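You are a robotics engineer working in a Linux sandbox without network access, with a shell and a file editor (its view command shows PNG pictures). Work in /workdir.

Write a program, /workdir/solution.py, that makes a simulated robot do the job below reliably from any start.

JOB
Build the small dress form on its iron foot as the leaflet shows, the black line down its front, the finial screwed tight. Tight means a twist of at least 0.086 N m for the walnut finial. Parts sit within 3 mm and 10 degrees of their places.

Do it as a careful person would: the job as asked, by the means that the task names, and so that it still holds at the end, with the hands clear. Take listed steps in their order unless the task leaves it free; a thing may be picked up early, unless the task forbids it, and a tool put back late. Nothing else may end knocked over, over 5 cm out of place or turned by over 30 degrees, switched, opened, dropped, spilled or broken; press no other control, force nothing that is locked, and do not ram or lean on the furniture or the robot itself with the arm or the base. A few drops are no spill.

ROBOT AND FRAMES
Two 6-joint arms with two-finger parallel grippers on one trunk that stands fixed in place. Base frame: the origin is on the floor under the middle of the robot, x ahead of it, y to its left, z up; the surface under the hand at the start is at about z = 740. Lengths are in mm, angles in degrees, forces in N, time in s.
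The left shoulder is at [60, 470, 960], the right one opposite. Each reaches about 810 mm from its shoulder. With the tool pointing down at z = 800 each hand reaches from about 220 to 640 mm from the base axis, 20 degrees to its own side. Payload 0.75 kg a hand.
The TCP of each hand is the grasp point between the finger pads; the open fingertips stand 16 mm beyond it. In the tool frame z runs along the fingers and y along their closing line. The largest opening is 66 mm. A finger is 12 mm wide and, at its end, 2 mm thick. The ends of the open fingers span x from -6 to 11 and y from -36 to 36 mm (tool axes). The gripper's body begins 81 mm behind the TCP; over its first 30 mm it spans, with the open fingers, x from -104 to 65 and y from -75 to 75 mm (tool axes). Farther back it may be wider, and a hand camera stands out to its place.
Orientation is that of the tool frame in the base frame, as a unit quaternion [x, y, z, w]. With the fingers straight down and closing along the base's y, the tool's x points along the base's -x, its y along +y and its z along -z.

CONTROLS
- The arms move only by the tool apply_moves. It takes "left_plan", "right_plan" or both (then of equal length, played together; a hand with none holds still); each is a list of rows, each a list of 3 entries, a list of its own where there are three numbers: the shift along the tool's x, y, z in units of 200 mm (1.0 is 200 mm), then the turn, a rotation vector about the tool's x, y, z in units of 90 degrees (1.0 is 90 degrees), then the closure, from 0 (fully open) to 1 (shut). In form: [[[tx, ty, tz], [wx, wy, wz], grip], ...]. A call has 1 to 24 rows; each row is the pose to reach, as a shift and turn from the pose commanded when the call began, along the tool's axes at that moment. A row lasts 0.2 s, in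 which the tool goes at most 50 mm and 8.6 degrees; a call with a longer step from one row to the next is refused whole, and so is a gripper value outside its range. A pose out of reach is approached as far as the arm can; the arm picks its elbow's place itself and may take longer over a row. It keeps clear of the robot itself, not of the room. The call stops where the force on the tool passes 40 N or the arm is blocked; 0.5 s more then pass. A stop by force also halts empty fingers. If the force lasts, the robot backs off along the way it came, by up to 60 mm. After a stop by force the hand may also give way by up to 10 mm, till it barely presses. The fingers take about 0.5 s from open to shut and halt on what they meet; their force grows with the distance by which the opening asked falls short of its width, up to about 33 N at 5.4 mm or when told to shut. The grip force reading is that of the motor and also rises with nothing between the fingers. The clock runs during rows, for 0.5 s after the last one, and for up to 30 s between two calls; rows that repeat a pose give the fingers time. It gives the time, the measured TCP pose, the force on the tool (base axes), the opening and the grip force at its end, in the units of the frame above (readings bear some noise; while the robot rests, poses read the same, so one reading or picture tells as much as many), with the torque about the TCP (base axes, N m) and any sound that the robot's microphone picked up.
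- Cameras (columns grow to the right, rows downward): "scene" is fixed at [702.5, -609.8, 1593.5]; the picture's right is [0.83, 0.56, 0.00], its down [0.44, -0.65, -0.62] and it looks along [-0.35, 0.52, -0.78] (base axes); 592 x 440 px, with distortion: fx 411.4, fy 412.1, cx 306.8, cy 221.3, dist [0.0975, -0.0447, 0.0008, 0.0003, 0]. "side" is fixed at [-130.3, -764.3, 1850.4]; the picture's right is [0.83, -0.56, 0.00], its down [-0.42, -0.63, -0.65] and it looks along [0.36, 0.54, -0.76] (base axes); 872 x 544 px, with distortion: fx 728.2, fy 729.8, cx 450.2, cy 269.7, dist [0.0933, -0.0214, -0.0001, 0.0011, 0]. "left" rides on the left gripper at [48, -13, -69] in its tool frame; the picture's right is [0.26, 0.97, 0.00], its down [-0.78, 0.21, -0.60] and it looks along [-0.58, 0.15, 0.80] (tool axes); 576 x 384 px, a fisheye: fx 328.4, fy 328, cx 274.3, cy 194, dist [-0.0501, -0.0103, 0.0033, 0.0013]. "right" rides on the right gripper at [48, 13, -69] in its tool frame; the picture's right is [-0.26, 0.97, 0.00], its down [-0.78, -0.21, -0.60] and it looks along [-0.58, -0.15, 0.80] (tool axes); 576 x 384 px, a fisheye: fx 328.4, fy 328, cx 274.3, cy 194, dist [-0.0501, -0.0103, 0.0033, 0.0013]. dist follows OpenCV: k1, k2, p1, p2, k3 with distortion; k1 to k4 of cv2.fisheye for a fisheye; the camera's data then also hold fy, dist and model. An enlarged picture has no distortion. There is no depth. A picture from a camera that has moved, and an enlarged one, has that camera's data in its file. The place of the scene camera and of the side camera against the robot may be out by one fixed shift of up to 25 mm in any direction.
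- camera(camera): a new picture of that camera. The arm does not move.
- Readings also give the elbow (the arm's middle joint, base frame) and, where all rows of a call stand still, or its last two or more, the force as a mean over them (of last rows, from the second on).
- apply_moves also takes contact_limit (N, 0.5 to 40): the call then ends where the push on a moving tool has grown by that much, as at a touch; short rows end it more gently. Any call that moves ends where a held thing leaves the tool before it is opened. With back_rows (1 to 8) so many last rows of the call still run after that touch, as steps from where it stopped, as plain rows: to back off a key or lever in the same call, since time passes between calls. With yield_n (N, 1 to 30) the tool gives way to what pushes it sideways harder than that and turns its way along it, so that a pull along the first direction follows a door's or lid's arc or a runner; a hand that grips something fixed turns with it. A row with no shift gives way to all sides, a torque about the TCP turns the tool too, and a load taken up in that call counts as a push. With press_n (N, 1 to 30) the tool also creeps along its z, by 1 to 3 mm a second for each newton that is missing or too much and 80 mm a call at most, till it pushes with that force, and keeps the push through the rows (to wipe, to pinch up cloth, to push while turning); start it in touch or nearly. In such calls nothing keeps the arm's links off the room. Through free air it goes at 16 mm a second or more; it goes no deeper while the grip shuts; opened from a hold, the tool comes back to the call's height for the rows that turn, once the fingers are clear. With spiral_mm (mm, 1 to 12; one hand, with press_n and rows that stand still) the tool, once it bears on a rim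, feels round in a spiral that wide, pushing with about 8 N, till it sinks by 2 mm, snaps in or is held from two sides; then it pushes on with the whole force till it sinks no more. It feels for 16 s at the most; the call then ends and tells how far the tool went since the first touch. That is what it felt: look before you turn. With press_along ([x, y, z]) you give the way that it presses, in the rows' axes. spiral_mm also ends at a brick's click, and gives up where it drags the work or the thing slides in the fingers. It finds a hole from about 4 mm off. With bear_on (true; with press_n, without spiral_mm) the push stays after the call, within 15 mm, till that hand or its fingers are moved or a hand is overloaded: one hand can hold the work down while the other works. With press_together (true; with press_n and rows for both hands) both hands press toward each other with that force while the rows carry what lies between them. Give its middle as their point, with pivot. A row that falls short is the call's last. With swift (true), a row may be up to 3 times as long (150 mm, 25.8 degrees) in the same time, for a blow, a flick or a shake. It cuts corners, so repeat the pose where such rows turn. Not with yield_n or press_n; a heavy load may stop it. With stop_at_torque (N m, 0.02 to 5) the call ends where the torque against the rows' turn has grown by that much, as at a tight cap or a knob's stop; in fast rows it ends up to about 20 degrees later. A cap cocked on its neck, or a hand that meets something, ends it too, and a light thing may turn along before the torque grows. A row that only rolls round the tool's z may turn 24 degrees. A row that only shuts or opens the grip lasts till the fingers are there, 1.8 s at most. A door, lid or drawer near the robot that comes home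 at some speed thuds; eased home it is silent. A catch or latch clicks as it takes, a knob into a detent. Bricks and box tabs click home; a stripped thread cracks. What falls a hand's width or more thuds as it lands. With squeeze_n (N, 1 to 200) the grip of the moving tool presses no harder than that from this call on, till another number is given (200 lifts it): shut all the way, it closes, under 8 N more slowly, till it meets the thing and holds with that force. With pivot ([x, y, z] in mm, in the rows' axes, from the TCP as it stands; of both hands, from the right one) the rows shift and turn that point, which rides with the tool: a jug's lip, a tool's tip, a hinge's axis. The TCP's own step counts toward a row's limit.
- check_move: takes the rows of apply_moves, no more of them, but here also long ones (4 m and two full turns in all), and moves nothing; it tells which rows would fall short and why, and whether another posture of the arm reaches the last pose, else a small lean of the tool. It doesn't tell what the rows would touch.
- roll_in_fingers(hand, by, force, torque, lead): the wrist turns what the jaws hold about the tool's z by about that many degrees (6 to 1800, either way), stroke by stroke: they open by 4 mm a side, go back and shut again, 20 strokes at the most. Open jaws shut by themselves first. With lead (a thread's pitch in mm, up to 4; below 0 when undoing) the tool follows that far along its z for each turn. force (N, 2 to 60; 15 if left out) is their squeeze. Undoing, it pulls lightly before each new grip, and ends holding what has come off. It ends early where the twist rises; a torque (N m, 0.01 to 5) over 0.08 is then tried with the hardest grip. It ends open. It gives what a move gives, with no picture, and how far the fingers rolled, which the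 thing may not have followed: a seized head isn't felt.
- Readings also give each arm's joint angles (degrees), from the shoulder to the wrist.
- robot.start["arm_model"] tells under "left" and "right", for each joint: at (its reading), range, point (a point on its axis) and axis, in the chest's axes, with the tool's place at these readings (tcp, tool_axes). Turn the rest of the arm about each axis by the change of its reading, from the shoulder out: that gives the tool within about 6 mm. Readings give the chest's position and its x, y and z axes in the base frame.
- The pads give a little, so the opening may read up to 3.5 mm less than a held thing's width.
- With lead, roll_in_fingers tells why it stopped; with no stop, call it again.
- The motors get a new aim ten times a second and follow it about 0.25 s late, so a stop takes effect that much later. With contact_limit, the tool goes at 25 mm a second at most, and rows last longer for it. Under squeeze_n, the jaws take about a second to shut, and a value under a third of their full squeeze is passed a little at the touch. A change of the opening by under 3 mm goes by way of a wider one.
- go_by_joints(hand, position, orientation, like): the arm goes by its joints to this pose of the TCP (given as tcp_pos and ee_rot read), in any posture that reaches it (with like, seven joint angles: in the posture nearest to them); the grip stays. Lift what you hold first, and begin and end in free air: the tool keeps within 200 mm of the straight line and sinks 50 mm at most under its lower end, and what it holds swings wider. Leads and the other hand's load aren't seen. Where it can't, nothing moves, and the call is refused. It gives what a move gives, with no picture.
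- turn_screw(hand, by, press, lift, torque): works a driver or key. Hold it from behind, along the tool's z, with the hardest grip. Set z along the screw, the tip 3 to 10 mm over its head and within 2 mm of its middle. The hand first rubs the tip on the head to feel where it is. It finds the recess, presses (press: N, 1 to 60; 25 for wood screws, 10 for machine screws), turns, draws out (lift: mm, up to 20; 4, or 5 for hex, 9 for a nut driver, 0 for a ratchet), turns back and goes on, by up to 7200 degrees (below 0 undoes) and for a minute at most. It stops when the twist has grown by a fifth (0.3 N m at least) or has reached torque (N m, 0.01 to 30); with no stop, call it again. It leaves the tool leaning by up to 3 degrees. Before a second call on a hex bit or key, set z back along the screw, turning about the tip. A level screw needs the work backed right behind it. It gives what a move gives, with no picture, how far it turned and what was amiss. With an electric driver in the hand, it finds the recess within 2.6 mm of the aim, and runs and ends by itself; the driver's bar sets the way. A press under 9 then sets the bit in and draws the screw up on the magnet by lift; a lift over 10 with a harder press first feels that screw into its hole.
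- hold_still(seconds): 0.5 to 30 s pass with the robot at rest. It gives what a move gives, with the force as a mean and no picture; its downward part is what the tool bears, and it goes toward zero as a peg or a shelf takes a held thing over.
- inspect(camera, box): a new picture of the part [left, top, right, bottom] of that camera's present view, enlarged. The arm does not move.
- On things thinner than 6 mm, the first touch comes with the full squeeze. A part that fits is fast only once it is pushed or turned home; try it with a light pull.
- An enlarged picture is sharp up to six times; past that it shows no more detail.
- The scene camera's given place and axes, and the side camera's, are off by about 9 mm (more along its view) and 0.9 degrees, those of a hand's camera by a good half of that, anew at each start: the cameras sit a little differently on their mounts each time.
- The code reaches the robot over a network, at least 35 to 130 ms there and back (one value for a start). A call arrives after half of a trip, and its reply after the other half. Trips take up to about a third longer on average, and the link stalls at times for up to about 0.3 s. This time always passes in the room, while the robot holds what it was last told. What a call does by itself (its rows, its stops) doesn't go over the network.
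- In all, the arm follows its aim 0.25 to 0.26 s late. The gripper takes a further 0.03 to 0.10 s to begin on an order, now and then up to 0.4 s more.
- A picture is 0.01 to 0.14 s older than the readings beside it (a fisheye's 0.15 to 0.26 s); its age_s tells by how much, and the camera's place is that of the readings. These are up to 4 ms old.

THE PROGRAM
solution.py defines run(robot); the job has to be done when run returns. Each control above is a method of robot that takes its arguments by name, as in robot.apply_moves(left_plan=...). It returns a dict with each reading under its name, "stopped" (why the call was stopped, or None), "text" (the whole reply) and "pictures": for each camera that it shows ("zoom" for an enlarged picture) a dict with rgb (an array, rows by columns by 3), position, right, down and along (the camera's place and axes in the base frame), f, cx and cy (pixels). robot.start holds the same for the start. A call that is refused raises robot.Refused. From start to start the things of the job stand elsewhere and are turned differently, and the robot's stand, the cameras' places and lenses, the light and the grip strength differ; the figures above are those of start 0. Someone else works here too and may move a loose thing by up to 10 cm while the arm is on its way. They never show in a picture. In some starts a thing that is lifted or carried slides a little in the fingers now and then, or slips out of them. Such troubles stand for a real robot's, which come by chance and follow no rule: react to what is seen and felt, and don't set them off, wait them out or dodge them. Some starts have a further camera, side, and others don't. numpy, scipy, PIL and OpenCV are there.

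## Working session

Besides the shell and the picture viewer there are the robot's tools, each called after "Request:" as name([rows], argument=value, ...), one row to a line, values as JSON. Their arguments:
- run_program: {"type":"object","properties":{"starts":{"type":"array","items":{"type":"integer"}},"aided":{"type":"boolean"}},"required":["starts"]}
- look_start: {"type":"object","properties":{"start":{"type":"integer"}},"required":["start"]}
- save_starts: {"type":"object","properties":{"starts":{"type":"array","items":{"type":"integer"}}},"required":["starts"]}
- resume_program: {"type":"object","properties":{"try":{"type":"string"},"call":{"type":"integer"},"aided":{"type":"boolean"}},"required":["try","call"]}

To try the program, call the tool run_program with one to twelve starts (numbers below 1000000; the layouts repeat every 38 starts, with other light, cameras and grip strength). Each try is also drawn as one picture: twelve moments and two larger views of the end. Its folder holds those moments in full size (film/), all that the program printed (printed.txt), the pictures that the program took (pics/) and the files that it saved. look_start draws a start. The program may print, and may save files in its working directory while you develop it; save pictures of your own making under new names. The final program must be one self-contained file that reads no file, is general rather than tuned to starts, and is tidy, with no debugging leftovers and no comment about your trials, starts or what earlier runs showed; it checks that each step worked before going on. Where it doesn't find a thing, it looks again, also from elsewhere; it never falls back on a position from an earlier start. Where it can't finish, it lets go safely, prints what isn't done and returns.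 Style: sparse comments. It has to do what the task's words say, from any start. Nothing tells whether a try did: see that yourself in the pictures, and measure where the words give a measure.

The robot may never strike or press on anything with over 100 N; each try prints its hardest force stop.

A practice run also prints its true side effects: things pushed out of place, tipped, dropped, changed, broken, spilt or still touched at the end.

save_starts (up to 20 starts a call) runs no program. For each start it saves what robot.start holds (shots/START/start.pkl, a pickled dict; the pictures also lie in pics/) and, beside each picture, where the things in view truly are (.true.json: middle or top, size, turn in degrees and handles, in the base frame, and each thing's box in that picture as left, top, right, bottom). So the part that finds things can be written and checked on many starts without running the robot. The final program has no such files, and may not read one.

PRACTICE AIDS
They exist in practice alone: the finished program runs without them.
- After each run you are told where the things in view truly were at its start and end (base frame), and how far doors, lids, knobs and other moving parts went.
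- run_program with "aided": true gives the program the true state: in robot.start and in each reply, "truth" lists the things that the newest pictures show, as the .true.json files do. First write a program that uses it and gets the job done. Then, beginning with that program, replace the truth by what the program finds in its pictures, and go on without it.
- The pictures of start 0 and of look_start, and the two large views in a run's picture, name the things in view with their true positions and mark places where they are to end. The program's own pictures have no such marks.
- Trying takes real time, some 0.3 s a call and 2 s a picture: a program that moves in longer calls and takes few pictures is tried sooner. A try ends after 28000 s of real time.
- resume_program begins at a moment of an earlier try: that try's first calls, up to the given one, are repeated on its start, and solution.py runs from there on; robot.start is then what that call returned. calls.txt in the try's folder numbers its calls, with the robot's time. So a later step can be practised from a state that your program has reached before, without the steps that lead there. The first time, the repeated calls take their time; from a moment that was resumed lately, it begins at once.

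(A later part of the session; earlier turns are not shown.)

```bash
cd /workdir && cat src/g_job.py
```

```text
# ---------------------------------------------------------------- the job

SHOULDER, WRIST = np.array([0, 1, 0, 0, 0, 0]), np.array([0, 0, 0, 1, 1, 1])
FINIAL_HOLD, STROKE, TIGHT = (1.0, 0.0, 22.5), (-160, 130), 0.086
# Tightening turns every key to the end of its play. Rocking within that play brings the black line straight again.
UNTWIST = (-56, 28, -21, 14, -7, 2)
MOST_STEPS, MOST_SETBACKS, MOST_STROKES = 100, 12, 12


class Job:
    def __init__(self, robot):
        self.robot = robot
        self.arms = [Arm(robot, "left"), Arm(robot, "right")]
        self.fixed = [Camera(robot, name) for name in ("scene", "side") if name in robot.start["pictures"]]
        self.bench = Bench(self.arms)
        self.plan = Planner(self.bench)
        self.kit = self.bench.kit
        self.built, self.thread_end, self.made_room = 1, None, set()
        self.measured = self.centred = self.tight = False

    def go(self, arm, target):
        """Takes an arm to a posture, or its tool to a pose."""
        q = arm.solve(target) if target is not None and target.ndim == 2 else target
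        if q is None:
            raise Trouble(f"a pose is out of the {arm.side} arm's reach")
        arm.travel(self.plan.route(arm, q))

    def park(self, arm):
        if np.abs(arm.aim - PARK)[:3].max() > 10:
            self.go(arm, np.r_[PARK[:5], arm.aim[5].clip(-60, 60)])

    # ------------------------------------------------------------ looking

    def survey(self):
        bench = self.bench
        for arm in self.arms:
            arm.reset(PARK)
        fits = []
        for camera in self.fixed:
            fits = fits or [fit for _, fit in bench.scan(camera.take((450, 0, bench.table), 650), self.kit[:1])]
        middle, views = best(fits).pose[1, 3] if fits else 0, []
        for arm, side in zip(self.arms, (1, -1)):
            for x, y, roll in ((380, 330, -40), (530, 300, 20), (510, 60, 80), (390, 80, 140)):
                point = np.array([x, middle + side * y, bench.table])
                q = self.plan.gaze(arm, point, 390, -side * roll)
                if q is not None:
                    arm.travel([q])
                    views.append(arm.camera.take(point, 235))
            arm.travel([np.r_[PARK[:5], arm.aim[5].clip(-60, 60)]])
        bench.digest(views)
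        bench.find_leaflet(self.fixed)
        self.hunt(bench.missing())

    def hunt(self, parts, near=None):
        """Looks until those parts are found: round the given point, then from every camera all over the board."""
        bench = self.bench
        spots = list(apply(bench.board.pose, [(x, y, 0) for y in (-360, -120, 120, 360) for x in (-110, 110)]))
        looks = [(camera, spot) for camera in (*self.fixed, None) for spot in spots]
        if near is not None:
            looks.sort(key=lambda look: norm(look[1] - near) + 200 * (look[0] is None))
            looks = [(camera, near) for camera in (None, *self.fixed)] + looks
        for camera, spot in looks:
            if all(part.pose is not None for part in parts):
                return
            view = camera.take(spot, 175) if camera else self.hover_view(spot)
            if view:
                hits = bench.scan(view, bench.missing(), 250)
                if near is not None and all(fit.quality < SURE for _, fit in hits):
                    hits += bench.scan(view, parts, 250, tumbled=True)
                sought = bench.missing()
                bench.adopt([(view, *hit) for hit in hits], 3 if near is None else 8)
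                for part in sought:
                    if part.pose is not None and tilt_of(part.pose) > 0.1:
                        self.examine(part)
        for part in parts:
            part.missed_at = None

    def examine(self, part):
        """A second, closer look at a part that does not seem to stand plainly on the board."""
        centre = part.centre
        view = self.hover_view(centre, 200, part.radius + 30)
        guesses = [part.pose] + [placed(T, part.middle, centre) for T in part.attitudes(True)]
        fit = self.bench.spot(view, part, guesses, 25, (10, 10, 15, 8, 8, 10))
        trace("examine", _looked(self, (view, fit), view and view.camera, part, part.pose))
        if fit:
            self.bench.note(view, part, fit)
        elif view:
            self.refute(part)

    def hover_view(self, point, distance=330, radius=180):
        arm = min(self.arms, key=lambda a: norm(a.shoulder - point))
        self.park(self.plan.other(arm))
        q = self.plan.gaze(arm, point, distance, aside=30)
        if q is None:
            return None
        arm.closure = 0.0
        self.go(arm, q)
        return arm.camera.take(point, radius)

    def look_at(self, camera, part, T, radius=14, doubt=(6, 6, 6, 5, 5, 10), blockers=()):
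        """A close look at a part that should be near pose T: the view and the fit, if any."""
        view = camera.take(apply(T, part.middle), part.radius + radius + 4)
        yaws = range(0, 360, 15) if part.keyed and part.round else (0, 12, -12, 180) if part.keyed else (0,)
        return view, self.bench.spot(view, part, [T @ spin(yaw) for yaw in yaws], radius, doubt, blockers)

    def check_load(self, arm):
        """Measures how the held part sits in the fingers."""
        if arm.width < 5:
            raise Trouble(f"the {arm.load.name} is not in the fingers")
        tilt = 0.1 if arm.load.name == "finial" else 3  # It is too like a ball to show a tilt.
        fit = (self.look_at(arm.camera, arm.load, arm.load_pose, 9, (3, 3, 3, tilt, tilt, 2 * tilt))[1]
               or self.look_at(arm.camera, arm.load, arm.load_pose, 22, [10] * 3 + [3 * tilt] * 3)[1])
        if fit:
            arm.grip = inv(fit.pose) @ arm.tool
        return fit

    # ------------------------------------------------------------ handling

    def close_on(self, arm, part, grip):
        """Looks at a part from just above it, goes down and shuts the fingers on it."""
        self.park(self.plan.other(arm))
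        arm.closure = 0.0
        self.go(arm, backed(part.pose @ grip.pose, STANDOFF))
        planned = part.pose
        view, fit = self.look_at(arm.camera, part, planned)
        if not fit:
            self.refute(part)
            raise Trouble(f"the {part.name} is not where it was")
        self.bench.note(view, part, fit)
        trace("afloat", part.name, fit.afloat)
        if part.round:
            grip.pose = spin(-turn_of(inv(planned) @ part.pose)[2]) @ grip.pose
        tool = part.pose @ grip.pose
        if (norm(gap(planned, part.pose)[0]) > 8 or norm(gap(arm.tool, tool)[1]) > 8) \
                and self.plan.reaches(arm, part.pose, grip, self.bench.standing(part)) is None:
            raise Trouble(f"the {part.name} lies differently")
        arm.closure = 1 - grip.opening / OPENING
        arm.glide(backed(tool, 26), 20)
        arm.learn()
        for _ in range(3):
            arm.glide(tool, 9)
            arm.learn()
            if norm(gap(arm.tool, tool)[0] * [1, 1, 1.5]) < 2.2:
                break
        arm.shut()
        arm.aim = arm.joints

    def lose(self, part, near):
        self.bench.forget(part)
        part.last_seen = np.r_[near[:2], self.bench.table]

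    def refute(self, part):
        part.missed_at = part.centre
        self.lose(part, part.centre if part.last_seen is None else part.last_seen)

    def pick(self, arm, part, grip):
        self.close_on(arm, part, grip)
        held = inv(arm.tool) @ part.pose
        arm.load, arm.grip = part, inv(placed(inv(grip.pose), grip.point, apply(held, grip.point) * [1, 0, 1]))
        self.lose(part, part.centre)
        if arm.width < 5:
            raise Trouble(f"the fingers missed the {part.name}")
        arm.glide(moved(arm.tool, UP * 35 - heading(arm.aim[0]) * 6), 18, 0)

    def put(self, arm, T):
        self.go(arm, moved(T @ arm.grip, UP * 30 - heading(arm.ik(T @ arm.grip)[0]) * 5))
        planned = arm.grip
        self.check_load(arm)
        shift, turn = gap(planned, arm.grip)
        if norm(shift) > 9 or norm(turn) > 10:
            raise Trouble(f"the {arm.load.name} has shifted in the fingers")
        if arm.solve(raised(T, 8) @ arm.grip) is None:
            arm.grip = planned
        arm.glide(raised(T, 8) @ arm.grip)
        arm.learn()
        arm.glide(raised(T, -1.5) @ arm.grip, 5)
        part = arm.load
        self.release(arm, T)
        if part.slab and tilt_of(T) > 10:
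            self.lose(part, part.centre)

    def release(self, arm, T, clear=STANDOFF):
        part, arm.load = arm.load, None
        part.pose = T
        arm.open(arm.width + 14)
        arm.aim = arm.joints
        arm.glide(backed(arm.tool, clear), 15, 0)
        arm.open()
        arm.learn()

    def relocate(self, part, for_later=False):
        """Brings a part to where the builder can take it, or else makes room for that."""
        plan, wanted = self.plan, part
        move = plan.relocation(part, for_later) or for_later and plan.relocation(part, False)
        if not move:
            spot, size = (plan.dock, 50) if plan.within_reach(part, self.bench.standing(part)) else (part.centre, 70)
            loose = [p for p in self.kit[self.built:]
                     if p is not part and p.pose is not None and (part, p) not in self.made_room]
            for other in sorted(loose, key=lambda p: across(p.centre, spot)):
                if not move and across(other.centre, spot) < size + other.half.mean():
                    self.made_room.add((wanted, other))
                    part, move = other, plan.relocation(other, True)
        if not move:
            plan.berth = max(plan.berth - 13, 4)
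            self.examine(wanted)
            raise Trouble(f"no arm can bring the {wanted.name} within reach")
        self.carry(part, *move)

    def carry(self, part, arm, grip, T):
        planned = grip.pose
        self.pick(arm, part, grip)
        self.put(arm, T @ planned @ inv(grip.pose))

    def slide_foot(self):
        """The foot is too heavy to lift: it is drawn along the board by its boss."""
        foot, plan, arm = self.kit[0], self.plan, self.plan.builder
        grip = plan.hauling_grip()
        self.close_on(arm, foot, grip)
        path = plan.haul(grip)
        self.lose(foot, (foot.centre + plan.site[:3, 3]) / 2)
        arm.follow(path)
        arm.follow([arm.joints])
        arm.load = foot
        self.release(arm, plan.site)
        view, fit = self.look_at(arm.camera, foot, foot.pose, 25)
        if not fit:
            self.lose(foot, foot.last_seen)
            raise Trouble("the foot did not come along")
        self.bench.note(view, foot, fit)

    # ------------------------------------------------------------ joining

    @property
    def top(self):
        return self.kit[self.built - 1]

    def seat(self):
        return raised(self.top.pose, self.top.height)

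    def restack(self, T):
        """Sets the poses of the built parts from that of the top one."""
        upright = levelled(T) if self.top.keyed else self.plan.site
        T = placed(upright, UP * self.top.top, apply(T, UP * self.top.top))
        for k in reversed(range(self.built)):
            self.kit[k].pose = self.plan.site = T
            T = raised(T, -self.kit[k - 1].height)
        self.measured = True

    def see_top(self, roll=None):
        """The pose of the top part as the builder sees it, from where it is or from above with the wrist so rolled."""
        arm, top = self.plan.builder, self.top
        if roll is not None:
            arm.closure = 0.0
            point = top.pose[:3, 3] + UP * (top.top + 40)
            self.go(arm, hinge("z", bearing(point - arm.shoulder) - roll, point) @ hinge("y", 180))
        _, fit = self.look_at(arm.camera, top, top.pose, 14, (4, 4, 4, 2.5, 2.5, 6))
        return fit.pose if fit and tilt_of(fit.pose) < 20 else None

    def measure_stack(self):
        """The first time, two opposite looks also tell just where the camera sits beside the wrist's axis."""
        arm, top = self.plan.builder, self.top
        self.park(self.plan.other(arm))
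        roll = math.copysign(90, arm.aim[5])
        looks = (T for r in (roll, -roll) if (T := self.see_top(r)) is not None)
        seen = list(itertools.islice(looks, 1 if self.centred else 2))
        if not seen:
            self.lose(top, top.centre)
            self.built = max(self.built - 1, 1)
            raise Trouble(f"the {top.name} is not in its place")
        half = (apply(seen[0], UP * top.height) - apply(seen[-1], UP * top.height)) * [0.5, 0.5, 0]
        trace("centred", half)
        arm.camera.mount[:3, 3] += half @ arm.tool[:3, :3]
        self.centred |= len(seen) == 2
        self.restack(moved(seen[-1], half))

    def nudge(self, arm, T, height):
        """The turns of shoulder and wrist that bring the held part to a height over pose T. The other joints have
        too much friction for small moves."""
        here, steps = arm.load_pose, np.eye(6)[[1, 3, 4, 5]]
        rates = [np.concatenate(gap(here, arm.fk(arm.joints + step) @ inv(arm.grip)))[[0, 1, 2, 5]] for step in steps]
        miss = np.concatenate(gap(here, raised(T, height)))[[0, 1, 2, 5]]
        return np.linalg.solve(np.transpose(rates), miss).clip(-4, 4) @ steps

    def line_up(self, arm, T, entry):
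        """Sets the wrist so that lowering the shoulder alone will bring the held part onto the peg."""
        arm.relax()
        arm.follow([arm.aim + self.nudge(arm, T, entry) * WRIST], 0)

    def lower(self, arm, T, height, entry=0.0, stir=0.0):
        """Sinks the held part by the shoulder, the wrist aiming it at the axis at the height of entry.
        Stirring works it down the peg's chamfer."""
        turns = self.nudge(arm, T, entry)
        goal = np.where(SHOULDER, arm.joints + self.nudge(arm, T, height), arm.aim)
        goal = np.where(WRIST, arm.joints + turns, goal)
        circles = [goal + WRIST * (self.nudge(arm, moved(T, stir * heading(a), UP * 0.7 * stir * heading(1.5 * a)[1]),
                                              entry) - turns) for a in range(0, 600, 60) if stir]
        arm.follow([*np.linspace(arm.aim, goal, 9 if entry and not stir else 4)[1:], *circles, goal], 0)
        trace("lower", height, stir, *gap(T, arm.load_pose))
        return arm.load_pose[2, 3] - T[2, 3]

    def see_past_load(self, arm, T):
        """The fit of the top part near pose T, where it shows beside the held one."""
        return self.look_at(arm.camera, self.top, T, 3, (2, 2, 0.3, 0.3, 0.3, 1),
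                            [(arm.load.solids[0], arm.load_pose, 1.0)])[1]

    def has_caught(self, arm, seat):
        """Lifts the finial a little: if the thread has taken it, the ring comes along."""
        before = arm.load_pose
        self.lower(arm, seat, before[2, 3] - seat[2, 3] + 5, 8)
        stayed, came = (self.see_past_load(arm, T @ self.top.pose) for T in (np.eye(4), arm.load_pose @ inv(before)))
        return bool(came) and (not stayed or came.quality > stayed.quality + 0.05)

    def engage(self, arm):
        """Feels the held part onto the peg or stud, with so little force that a miss does no harm."""
        part, top = arm.load, self.top
        entry = 10 if part.name == "finial" else top.top - top.height
        on_stud = part.name in ("ring", "finial")
        turn = spin(on_stud * (arm.ik(self.seat() @ arm.grip)[5] - arm.aim[5].clip(-90, 90)))
        self.go(arm, raised(self.seat() @ turn, entry + 24) @ arm.grip)
        for dx, dy in ((0, 0), (0, 0), (1.5, 0), (-1.5, 0), (0, 1.5), (0, -1.5)):
            arm.glide(raised(self.seat() @ turn, entry + 12) @ arm.grip, 7)
            arm.learn()
            if not self.check_load(arm) or tilt_of(arm.load_pose) > 20 \
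                    or finger_ends(arm.grip, arm.width)[:, 2].min() < -1.5:
                raise Trouble(f"the {part.name} has shifted in the fingers")
            if part.name == "finial" and (fit := self.see_past_load(arm, top.pose)):
                top.pose = placed(top.pose, UP * top.top, apply(fit.pose, UP * top.top))
            aim = moved(self.seat() @ turn, (dx, dy, 0))
            if arm.solve(aim @ arm.grip) is None:
                raise Trouble(f"the {part.name} cannot be seated as it is held")
            arm.glide(raised(aim, entry + 4) @ arm.grip, 4, 0)
            self.line_up(arm, aim, entry)
            for depth, stir in ((5, 0), (6, 3), (9, 5)):
                if self.lower(arm, aim, entry - depth, entry, stir) < entry - 3:
                    self.check_load(arm)
                    trace("engaged?", *gap(aim, arm.load_pose))
                    if tilt_of(arm.load_pose) > 6:
                        break
                    if arm.load_pose[2, 3] - aim[2, 3] < entry - 2.8:
                        return aim
            watch(self, "missed")
            if part.name == "finial" and self.has_caught(arm, aim):
                return aim
            arm.glide(raised(arm.tool, 16))
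            arm.learn()
        raise Trouble(f"the {part.name} does not go on")

    def press_home(self, arm, seat):
        if arm.load.name == "ring":
            arm.glide(raised(seat, 4) @ arm.grip, 3, 0)
        self.lower(arm, seat, -1)
        height = self.lower(arm, seat, -9)
        if height < -6:
            raise Trouble(f"nothing bears the {arm.load.name}")
        if height > 1.8:
            self.lower(arm, seat, -16, stir=3)
        arm.relax()
        arm.follow([arm.aim], 0)

    def mount(self, part, grip):
        arm = self.plan.builder
        if part.name == "finial":
            grip.pose = placed(grip.pose, FINIAL_HOLD, (0, 0, 0))
        for _ in range(3):
            self.pick(arm, part, grip)
            if part.name == "neck":
                self.find_socket(arm)
            seat = self.engage(arm)
            if part.name == "finial":
                return self.start_thread(arm, seat)
            self.press_home(arm, seat)
            self.built += 1
            self.release(arm, seat, 42)
            T = next((T for roll in (None, 90, -90) if (T := self.see_top(roll)) is not None), None)
            trace("SEATED", part.name, *(gap(seat, T) if T is not None else ["NOT SEEN"]))
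            if T is not None and T[2, 3] - seat[2, 3] < 3.2 and tilt_of(T) < 5:
                return self.restack(T)
            self.built -= 1
            part.pose = T
            if T is None:
                self.lose(part, seat[:3, 3])
                break
        raise Trouble(f"the {part.name} did not stay in its place")

    def find_socket(self, arm):
        """Has the other hand look at the held neck from below, since only its socket tells its front."""
        other, underside = self.plan.other(arm), make_neck_underside()
        self.go(arm, self.plan.display(arm))
        T = arm.load_pose
        for distance in (190, 150, 215):
            self.go(other, self.plan.gaze(other, T[:3, 3], distance, slants=range(140, 110, -6)))
            view = other.camera.take(T[:3, 3], 48)
            fit = self.bench.spot(view, underside, [T @ spin(yaw) for yaw in range(0, 360, 10)], 22,
                                  blockers=[(FINGER, F, 1.0) for F in finger_poses(arm.tool, arm.width)])
            fit = fit and best(Fit(view, underside, fit.pose @ spin(yaw), [2] * 6) for yaw in range(0, 360, 15))
            trace("socket", _looked(self, (view, fit), other.camera, underside, T))
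            if fit and fit.quality > SURE:
                arm.grip = spin(-yaw_of(inv(T) @ fit.pose)) @ arm.grip
                return self.park(other)
        self.park(other)
        raise Trouble("the neck's socket is not to be seen")

    # ------------------------------------------------------------ screwing

    def start_thread(self, arm, seat):
        self.lower(arm, seat, 3, 5)
        arm.relax()
        arm.follow([arm.aim], 0)
        self.built, self.thread_end = self.built + 1, seat[2, 3]
        self.top.pose, arm.load = arm.load_pose, None
        arm.roll(min(120, 160 - arm.command[5]))
        self.screw(arm)

    def regrip(self, arm):
        """Takes the finial with the wrist wound back and its axis on the stud's, since the form tips at a light push.
        Tells how far the finial has yet to go."""
        arm.open(46)
        arm.roll(STROKE[0] - arm.command[5])
        T = self.see_top()
        if T is None:
            raise Trouble("the finial is not between the fingers")
        T = self.top.pose = placed(spin(0), self.top.middle, apply(T, self.top.middle))
        arm.grip = placed(levelled(inv(T) @ arm.tool, -UP), FINIAL_HOLD, (0, 0, 0))
        for _ in range(2):
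            if tilt_of(arm.load_pose) > 1.5 or abs(arm.load_pose[2, 3] - T[2, 3]) > 1.5:
                arm.glide(T @ arm.grip, 8)
                arm.learn()
        self.line_up(arm, T, arm.load_pose[2, 3] - T[2, 3])
        arm.shut()
        if arm.width < 20:
            raise Trouble("the fingers missed the finial")
        return T[2, 3] - self.thread_end

    def run_down(self, arm):
        """Turns the finial until it begins to bear. Tells the twist that the wrist's own friction shows."""
        drags = []
        for _ in range(MOST_STROKES):
            pace = 22 if self.regrip(arm) > 1.3 else 5
            for _ in range(3):
                arm.roll(np.ptp(STROKE) / 3, pace, stop_at_torque=0.06)
                trace("twist %.2f" % arm.twist, arm.motors[5], arm.width)
                if arm.astray or len(drags) > 2 and arm.twist > np.median(drags) + 0.08:
                    return np.median(drags) if len(drags) > 2 else 0.04
                drags.append(arm.twist)
        raise Trouble("the finial's thread does not take")

    def screw(self, arm):
        drag, twists = self.run_down(arm), [0.0] * 3
        while np.mean(twists[-3:]) < 1.45 * TIGHT and len(twists) < 16:
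            arm.roll(2.5)
            twists.append(arm.twist - drag)
        trace("twists", np.array(twists) * 100, drag * 100)
        reached = np.convolve(twists, np.ones(3) / 3).max()
        for turn in UNTWIST if reached > TIGHT else ():
            arm.roll(turn, 4)
        arm.open(46)
        self.free_hand(arm)
        T = self.see_top()
        if T is None or T[2, 3] - self.thread_end > 2 or reached < 1.2 * TIGHT:
            raise Trouble("the finial is not tight on the ring")
        self.tight = True

    # ------------------------------------------------------------ the whole

    def step(self):
        plan, foot, part = self.plan, self.kit[0], self.kit[min(self.built, len(self.kit) - 1)]
        if self.bench.leaflet.pose is None:
            self.survey()
        for missing in self.bench.missing():
            if missing in (foot, part) or missing.last_seen is not None:
                self.hunt([missing], missing.last_seen)
            if missing.pose is None and missing in (foot, part):
                raise Trouble(f"the {missing.name} is not to be seen")
            missing.last_seen = None
        if plan.site is None:
            plan.choose_site()
        if self.built == 1 and (blocker := plan.in_the_way()):
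            self.relocate(blocker, for_later=True)
        elif plan.foot_astray():
            self.slide_foot()
        elif not self.measured:
            self.measure_stack()
        elif part is self.top:
            self.screw(plan.builder)
        elif grip := plan.mounting_grip(part, part.pose):
            self.mount(part, grip)
        else:
            self.relocate(part)

    def free_hand(self, arm):
        """After a mishap: gets clear, and lays down what the fingers still hold."""
        arm.relax()
        if arm.astray or arm.closure > 0:
            if not arm.load:
                arm.open(arm.width + 14)
            if arm.solve(backed(arm.tool, 45)) is not None:
                with contextlib.suppress(Trouble):
                    arm.glide(backed(arm.tool, 45))
        if arm.astray:
            arm.reset(arm.joints)
        if arm.load and arm.width < 5:
            self.lose(arm.load, arm.tool[:3, 3])
            arm.load = None
        if arm.load:
            grip = Grip(arm.load.middle, 0, 0, arm.width)
            grip.pose = arm.grip
            settings = (self.plan.settings(arm, arm.load, [grip], arm.load_pose, upright=u) for u in (True, False))
            for _, T in itertools.chain(*settings):
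                return self.put(arm, T)
            raise Trouble(f"there is no place for the {arm.load.name}")

    def work(self):
        """Takes step after step, recovering from mishaps, and tells the last one."""
        setbacks, reason, unsettled = [], "too many steps", False
        for _ in range(MOST_STEPS):
            try:
                for arm in self.arms * unsettled:
                    self.free_hand(arm)
                unsettled = False
                if self.tight or setbacks.count(self.built) > MOST_SETBACKS:
                    for arm in self.arms:
                        self.park(arm)
                    break
                checkpoint(self, "step")
                self.step()
            except (Trouble, self.robot.Refused) as trouble:
                trace("TROUBLE", trouble)
                setbacks.append(self.built)
                reason, unsettled, self.measured = trouble, True, False
        return reason


def run(robot):
    job = Job(robot)
    reason = job.work()
    if job.tight:
        print("The dress form is built and its finial is tight.")
    else:
        left = [f"the {part.name} is not on" for part in job.kit[job.built:]] or ["the finial is not tight"]
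        print(f"Not done: {', '.join(left)} ({reason}).")
```

```bash
cd /workdir && cat src/a_geom.py src/b_parts.py
```

```text
"""Builds the dress form: one arm stacks the parts and screws the finial on, the other fetches for it."""
import contextlib
import itertools
import math

import cv2
import numpy as np
from scipy.optimize import linear_sum_assignment
from scipy.spatial import ConvexHull

cv2.setNumThreads(1)

UP = np.array([0.0, 0.0, 1.0])


# ---------------------------------------------------------------- poses (mm, degrees)

def norm(v):
    return np.sqrt(np.einsum("...i,...i", v, v))


def unit(v):
    return v / (norm(v)[..., None] + 1e-12)


def across(a, b):
    """Level distance."""
    return norm((a - b)[..., :2])


def wrap(angle):
    return (angle + 180) % 360 - 180


def bearing(v):
    return math.degrees(math.atan2(v[1], v[0]))


def heading(angle):
    return np.array([math.cos(math.radians(angle)), math.sin(math.radians(angle)), 0.0])


def between(a, b):
    return math.degrees(math.acos(np.clip(unit(a) @ unit(b), -1, 1)))


def pose(shift=(0, 0, 0), turn=(0, 0, 0)):
    T = np.eye(4)
    T[:3, :3] = cv2.Rodrigues(np.radians(np.asarray(turn, float)))[0]
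    T[:3, 3] = shift
    return T


def spin(angle):
    return pose(turn=(0, 0, angle))


def turn_of(T):
    R = T[:3, :3]
    s = np.array([R[2, 1] - R[1, 2], R[0, 2] - R[2, 0], R[1, 0] - R[0, 1]]) / 2
    c = (np.trace(R) - 1) / 2
    if c < -0.99:
        return np.degrees(cv2.Rodrigues(np.ascontiguousarray(R))[0].ravel())
    return unit(s) * math.degrees(math.atan2(norm(s), c))


def inv(T):
    U = np.eye(4)
    U[:3, :3] = T[:3, :3].T
    U[:3, 3] = -U[:3, :3] @ T[:3, 3]
    return U


def apply(T, points):
    return np.asarray(points, float) @ T[:3, :3].T + T[:3, 3]


def moved(T, shift, turn=(0, 0, 0)):
    """T shifted, and turned about its own origin, both in the outer axes."""
    U = pose(turn=turn) @ T
    U[:3, 3] = T[:3, 3] + shift
    return U


def raised(T, dz):
    return moved(T, UP * dz)


def placed(T, local, point):
    """T shifted so that its point `local` lies at `point`."""
    return moved(T, np.asarray(point, float) - apply(T, local))


def gap(A, B):
    """Shift and turn that take pose A to pose B, in the outer axes."""
    return B[:3, 3] - A[:3, 3], turn_of(B[:3, :3] @ A[:3, :3].T)


def tilt_of(T):
    return between(T[:3, 2], UP)


def levelled(T, axis=UP):
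    """T with the least turn that lays its z along the axis."""
    return moved(T, 0, unit(np.cross(T[:3, 2], axis)) * between(T[:3, 2], axis))


def yaw_of(T):
    return bearing(levelled(T)[:3, 0])


# ---------------------------------------------------------------- shapes

class Solid:
    """A body lofted through rings of points, or, from a single ring, a flat mark."""

    def __init__(self, rings, paint=None, crease=28):
        rings = np.asarray(rings, float)
        self.paint = paint
        m, n = rings.shape[:2]
        self.points = rings.reshape(-1, 3)
        at = np.arange(m * n).reshape(m, n)
        nxt = np.roll(rings, -1, 1)
        caps = np.repeat(unit(np.cross(rings, nxt).sum(1))[:, None], n, 1)
        walls = unit(np.cross(nxt[1:] - rings[:-1], rings[1:] - nxt[:-1]))
        first = -caps[:1] if m > 1 else caps
        self.ends = np.stack([np.r_[at, at[:-1]], np.r_[np.roll(at, -1, 1), at[1:]]], -1).reshape(-1, 2)
        self.normals = np.stack([np.r_[first, walls, walls].reshape(-1, 3),
                                 np.r_[walls, caps[-1:], np.roll(walls, 1, 1)].reshape(-1, 3)])
        self.sharp = (self.normals[0] * self.normals[1]).sum(1) < math.cos(math.radians(crease))
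        self.flat = m == 1
        self._planes = None
        self.corners = rings[:, ::max(1, n // 24)].reshape(-1, 3)
        self.middle = (self.corners.min(0) + self.corners.max(0)) / 2
        self.radius = norm(self.corners - self.middle).max()
        some = np.linspace(0, len(self.corners) - 1, min(len(self.corners), 17)).astype(int)
        self.probes = self.middle + 0.6 * (self.corners[some] - self.middle)

    def edges_from(self, eye):
        facing = (self.normals * unit(eye - self.points[self.ends[:, 0]])).sum(2)
        if self.flat:
            return self.ends[facing[0] > 0.2]
        front = facing > 0
        return self.ends[(front[0] != front[1]) | (self.sharp & front[0])]

    def hides(self, eye, points, grow):
        rays, middle = points - eye, self.middle - eye
        near = middle @ middle - (unit(rays) @ middle) ** 2 < (self.radius + grow) ** 2
        if self.flat or not near.any():
            return near & False
        if self._planes is None:
            self._planes = np.unique(ConvexHull(self.corners).equations.round(3), axis=0).astype(np.float32)
        normal, offset = self._planes[:, :3], self._planes[:, 3] - np.float32(grow)
        rate = rays[near].astype(np.float32) @ normal.T + np.float32(1e-9)
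        t = -(normal @ eye.astype(np.float32) + offset) / rate
        near[near] = np.where(rate < 0, t, 0).max(1, initial=0) < np.where(rate > 0, t, 1).min(1, initial=1)
        return near


class Wire(Solid):
    """An open line that shows from every side."""

    def edges_from(self, eye):
        return self.ends[:-1]


def oval(z, a, front=None, back=None, power=2.0, n=48):
    t = np.arange(n) * 2 * np.pi / n
    r = (np.abs(np.cos(t)) ** power + np.abs(np.sin(t)) ** power) ** (-1 / power)
    return np.c_[a * r * np.cos(t), np.where(t > np.pi, front or a, back or a) * r * np.sin(t), np.full(n, float(z))]


def rectangle(z, x0, x1, y0, y1):
    return np.array([[x0, y0, z], [x1, y0, z], [x1, y1, z], [x0, y1, z]], float)


def trapezoid(z, back, front, depth, inset=0.0):
    slope = (back - front) / depth / 2
    side = inset * math.hypot(1, slope)
    b, f, d = back / 2 - side - slope * inset, front / 2 - side + slope * inset, depth / 2 - inset
    return np.array([[-f, -d, z], [f, -d, z], [b, d, z], [-b, d, z]])


# ---------------------------------------------------------------- the kit

BIG_KEY, SMALL_KEY, PEG = (32, 22, 14), (15, 8, 11), 9
BOARD, LEAFLET = np.array([165.0, 390.0, 9.0]), np.array([148.0, 210.0, 265.0])

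# The torso every 6 mm, its shoulders every 3 mm: half width, depth to the front, depth to the back, bust.
TORSO_LEVELS = np.r_[0:144:6, 144:169:3]
TORSO = np.array([
    [42.0, 42.9, 43.5, 43.9, 44.0, 43.6, 42.6, 41.4, 40.0, 38.2, 35.8, 33.5, 31.5, 30.1, 29.5, 30.0, 31.0,
     32.2, 33.4, 34.8, 36.0, 36.9, 37.6, 38.3, 39.6, 41.3, 43.3, 44.8, 44.6, 42.9, 39.2, 31.3, 19.0],
    [25.0, 25.4, 25.7, 25.9, 26.0, 26.0, 25.8, 25.5, 25.1, 24.5, 23.6, 22.7, 22.1, 21.8, 21.9, 22.4, 23.1,
     24.4, 25.8, 27.3, 28.6, 29.7, 29.9, 28.7, 27.0, 25.3, 23.5, 21.6, 20.0, 18.5, 17.1, 15.5, 14.1],
    [28.0, 28.9, 29.5, 29.9, 30.0, 29.7, 29.0, 28.1, 27.1, 25.7, 24.2, 22.7, 21.6, 20.7, 20.3, 20.3, 20.6,
     21.0, 21.6, 22.2, 22.6, 22.9, 23.2, 23.1, 23.6, 23.3, 22.8, 22.2, 21.5, 20.5, 19.1, 17.2, 15.0],
    [0] * 18 + [0.3, 0.65, 1.25, 2.15, 2.55, 1.65] + [0] * 9]).T


class Part:
    """Origin: the middle of the underside. The front is -y. `height` is where the next part sits."""

    def __init__(self, name, height, solids, is_round=False, keyed=True):
        self.name, self.height, self.solids, self.round, self.keyed = name, height, solids, is_round, keyed
        self.corners = np.concatenate([solid.corners for solid in solids])
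        self.half = np.abs(solids[0].points[:, :2]).max(0)
        self.top, self.slab = self.corners[:, 2].max(), height < 1.2 * self.half.min()
        self.middle = UP * height / 2
        self.radius = norm(self.corners - self.middle).max()
        self.pose = self.last_seen = self.missed_at = None

    @property
    def centre(self):
        return apply(self.pose, self.middle)

    def attitudes(self, tumbled=False):
        """The ways it may rest, each with its middle over the origin."""
        if tumbled and not self.round:
            tips = np.arange(0, 360, 2.0)
            lows = np.array([apply(pose(turn=(tip, 0, 0)), self.corners - self.middle)[:, 2].min() for tip in tips])
            tips = tips[np.all([lows > np.roll(lows, k) for k in (-3, -2, -1, 1, 2, 3)], 0)]
        else:
            tips = [0, 92] if not self.slab or tumbled and self.name == "ring" else [0]
        poses = [spin(yaw) @ pose(turn=(tip, 0, 0)) for tip in tips
                 for yaw in (range(0, 360, 15 if self.radius > 20 else 45) if tip or self.keyed else [0])]
        return [placed(T, self.middle, UP * -apply(T, self.corners - self.middle)[:, 2].min()) for T in poses]

    def distance(self, points):
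        """Roughly how far points, given in its own frame, lie outside it."""
        nearest = np.inf
        for solid in self.solids:
            if not solid.flat:
                half, p = np.ptp(solid.corners, axis=0) / 2, np.abs(points - solid.middle) + 1e-6
                k = norm(p[:, :2] / half[:2])
                aside = k * (k - 1) / norm(p[:, :2] / half[:2] ** 2) - 1
                nearest = np.minimum(nearest, np.maximum(aside, p[:, 2] - half[2]))
        return nearest


def peg(z, key, paint):
    return Solid([trapezoid(z, *key), trapezoid(z + PEG - 1.95, *key), trapezoid(z + PEG, *key, 1.75)], paint)


def socket(key):
    return Solid([trapezoid(0, *key, -0.3)[::-1]])


def turned(heights, radii, paint, crease=28, n=48):
    return Solid([oval(z, r, n=n) for z, r in zip(heights, radii)], paint, crease)


def section(name, k, paint, key):
    rings = []
    for z, (a, front, back, bust) in zip(TORSO_LEVELS - 24 * k, TORSO):
        if 0 <= z <= 24:
            ring = oval(z, a, front, back, 2.33, 72)
            aside = np.degrees(np.arctan2(ring[:, 0], -ring[:, 1]))
            swell = bust * sum(np.exp(-((aside - lobe) / 36.6) ** 2) for lobe in (-27, 27))
            rings.append(ring + unit(ring * [1, 1, 0]) * swell[:, None])
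    seam = np.array(rings)[:, 54]
    line = Solid([np.r_[seam + [0.93, -0.1, 0], seam[::-1] - [0.93, 0.1, 0]]])
    rim = [Solid(rings[-1:])] if key == SMALL_KEY else []
    return Part(name, 24, [Solid(rings, "linen", 40), peg(24, key, paint), socket(BIG_KEY), line] + rim)


def make_kit():
    """The parts in the leaflet's order."""
    dome = turned([0, 7.3, 9.1, 12.4, 14.5, 15.5, 16.3], [60, 60, 57, 48, 36, 24, 14], "iron", 70, 72)
    dot = Solid([oval(14.3, 4, n=24) - [0, 40, 0]], "white")
    plate = Solid([oval(0, 41.6, 24.0, 27.1, 2.33, 72), oval(13, 42, 25, 28, 2.33, 72)], "walnut")
    column = turned(np.linspace(0, 55, 7), [13.4, 13.3, 12.9, 12.4, 12.7, 13.2, 13.5], "walnut")
    neck = turned(np.linspace(0, 20, 4), [13.55, 12.8, 12.45, 12.6], "linen")
    stud = turned([20, 38.4, 40], [2.95, 2.95, 2], "brass", 45, 24)
    finial = turned([3.1, 6.2, 17.5, 20.5, 23, 25], [9.2, 12.7, 12.7, 10.3, 7.3, 2.2], "walnut", 60)
    bore = Solid([oval(0, 3.5, n=24)[::-1]])
    torso = zip(["hem", "hip", "belly", "waist", "rib", "bust", "shoulder"],
                ["red", "orange", "yellow", "green", "teal", "blue", "purple"])
    return [Part("foot", 20, [dome, peg(20, SMALL_KEY, "brass"), turned([16.3, 20], [13.55] * 2, None), dot], True),
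            Part("column", 55, [column, peg(55, SMALL_KEY, "linen"), socket(SMALL_KEY)], True),
            Part("plate", 13, [plate, peg(13, BIG_KEY, "linen"), socket(SMALL_KEY)]),
            *[section(name, k, paint, BIG_KEY if k < 6 else SMALL_KEY) for k, (name, paint) in enumerate(torso)],
            Part("neck", 20, [neck, stud, socket(SMALL_KEY)], True, False),
            Part("ring", 10, [turned([0, 10], [14.5] * 2, "silver"), Solid([oval(10, 3.5, n=24)]), bore], True, False),
            Part("finial", 25, [finial, turned([0, 3.1], [8.9] * 2, None), bore], True, False)]


def make_neck_underside():
    return Part("underside", 0, [Solid([oval(0, 13.55)[::-1]]), socket(SMALL_KEY)])


def make_fingertips():
    """The outlines of the open fingers' ends, in the tool frame."""
    tip = np.array([[12.4, 42.9, -5], [8.4, 33, 16], [-1.95, 33, 16], [-8.7, 34.7, -5]])
    return Part("fingertips", 16, [Wire([tip]), Wire([tip * [1, -1, 1]])])


def make_board():
    """Origin: the middle of its top."""
    x, y, _ = BOARD
    return Part("board", 0, [Solid([rectangle(0, -x, x, -y, y)])])


def make_leaflet():
    """The sheet on its stand. Origin: the middle of its lower edge; it leans back along +x."""
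    back, half, top = LEAFLET
    return Part("leaflet", top, [Solid([rectangle(8, 0, 2, -half, half), rectangle(top, back, back + 2, -half, half)])])
```

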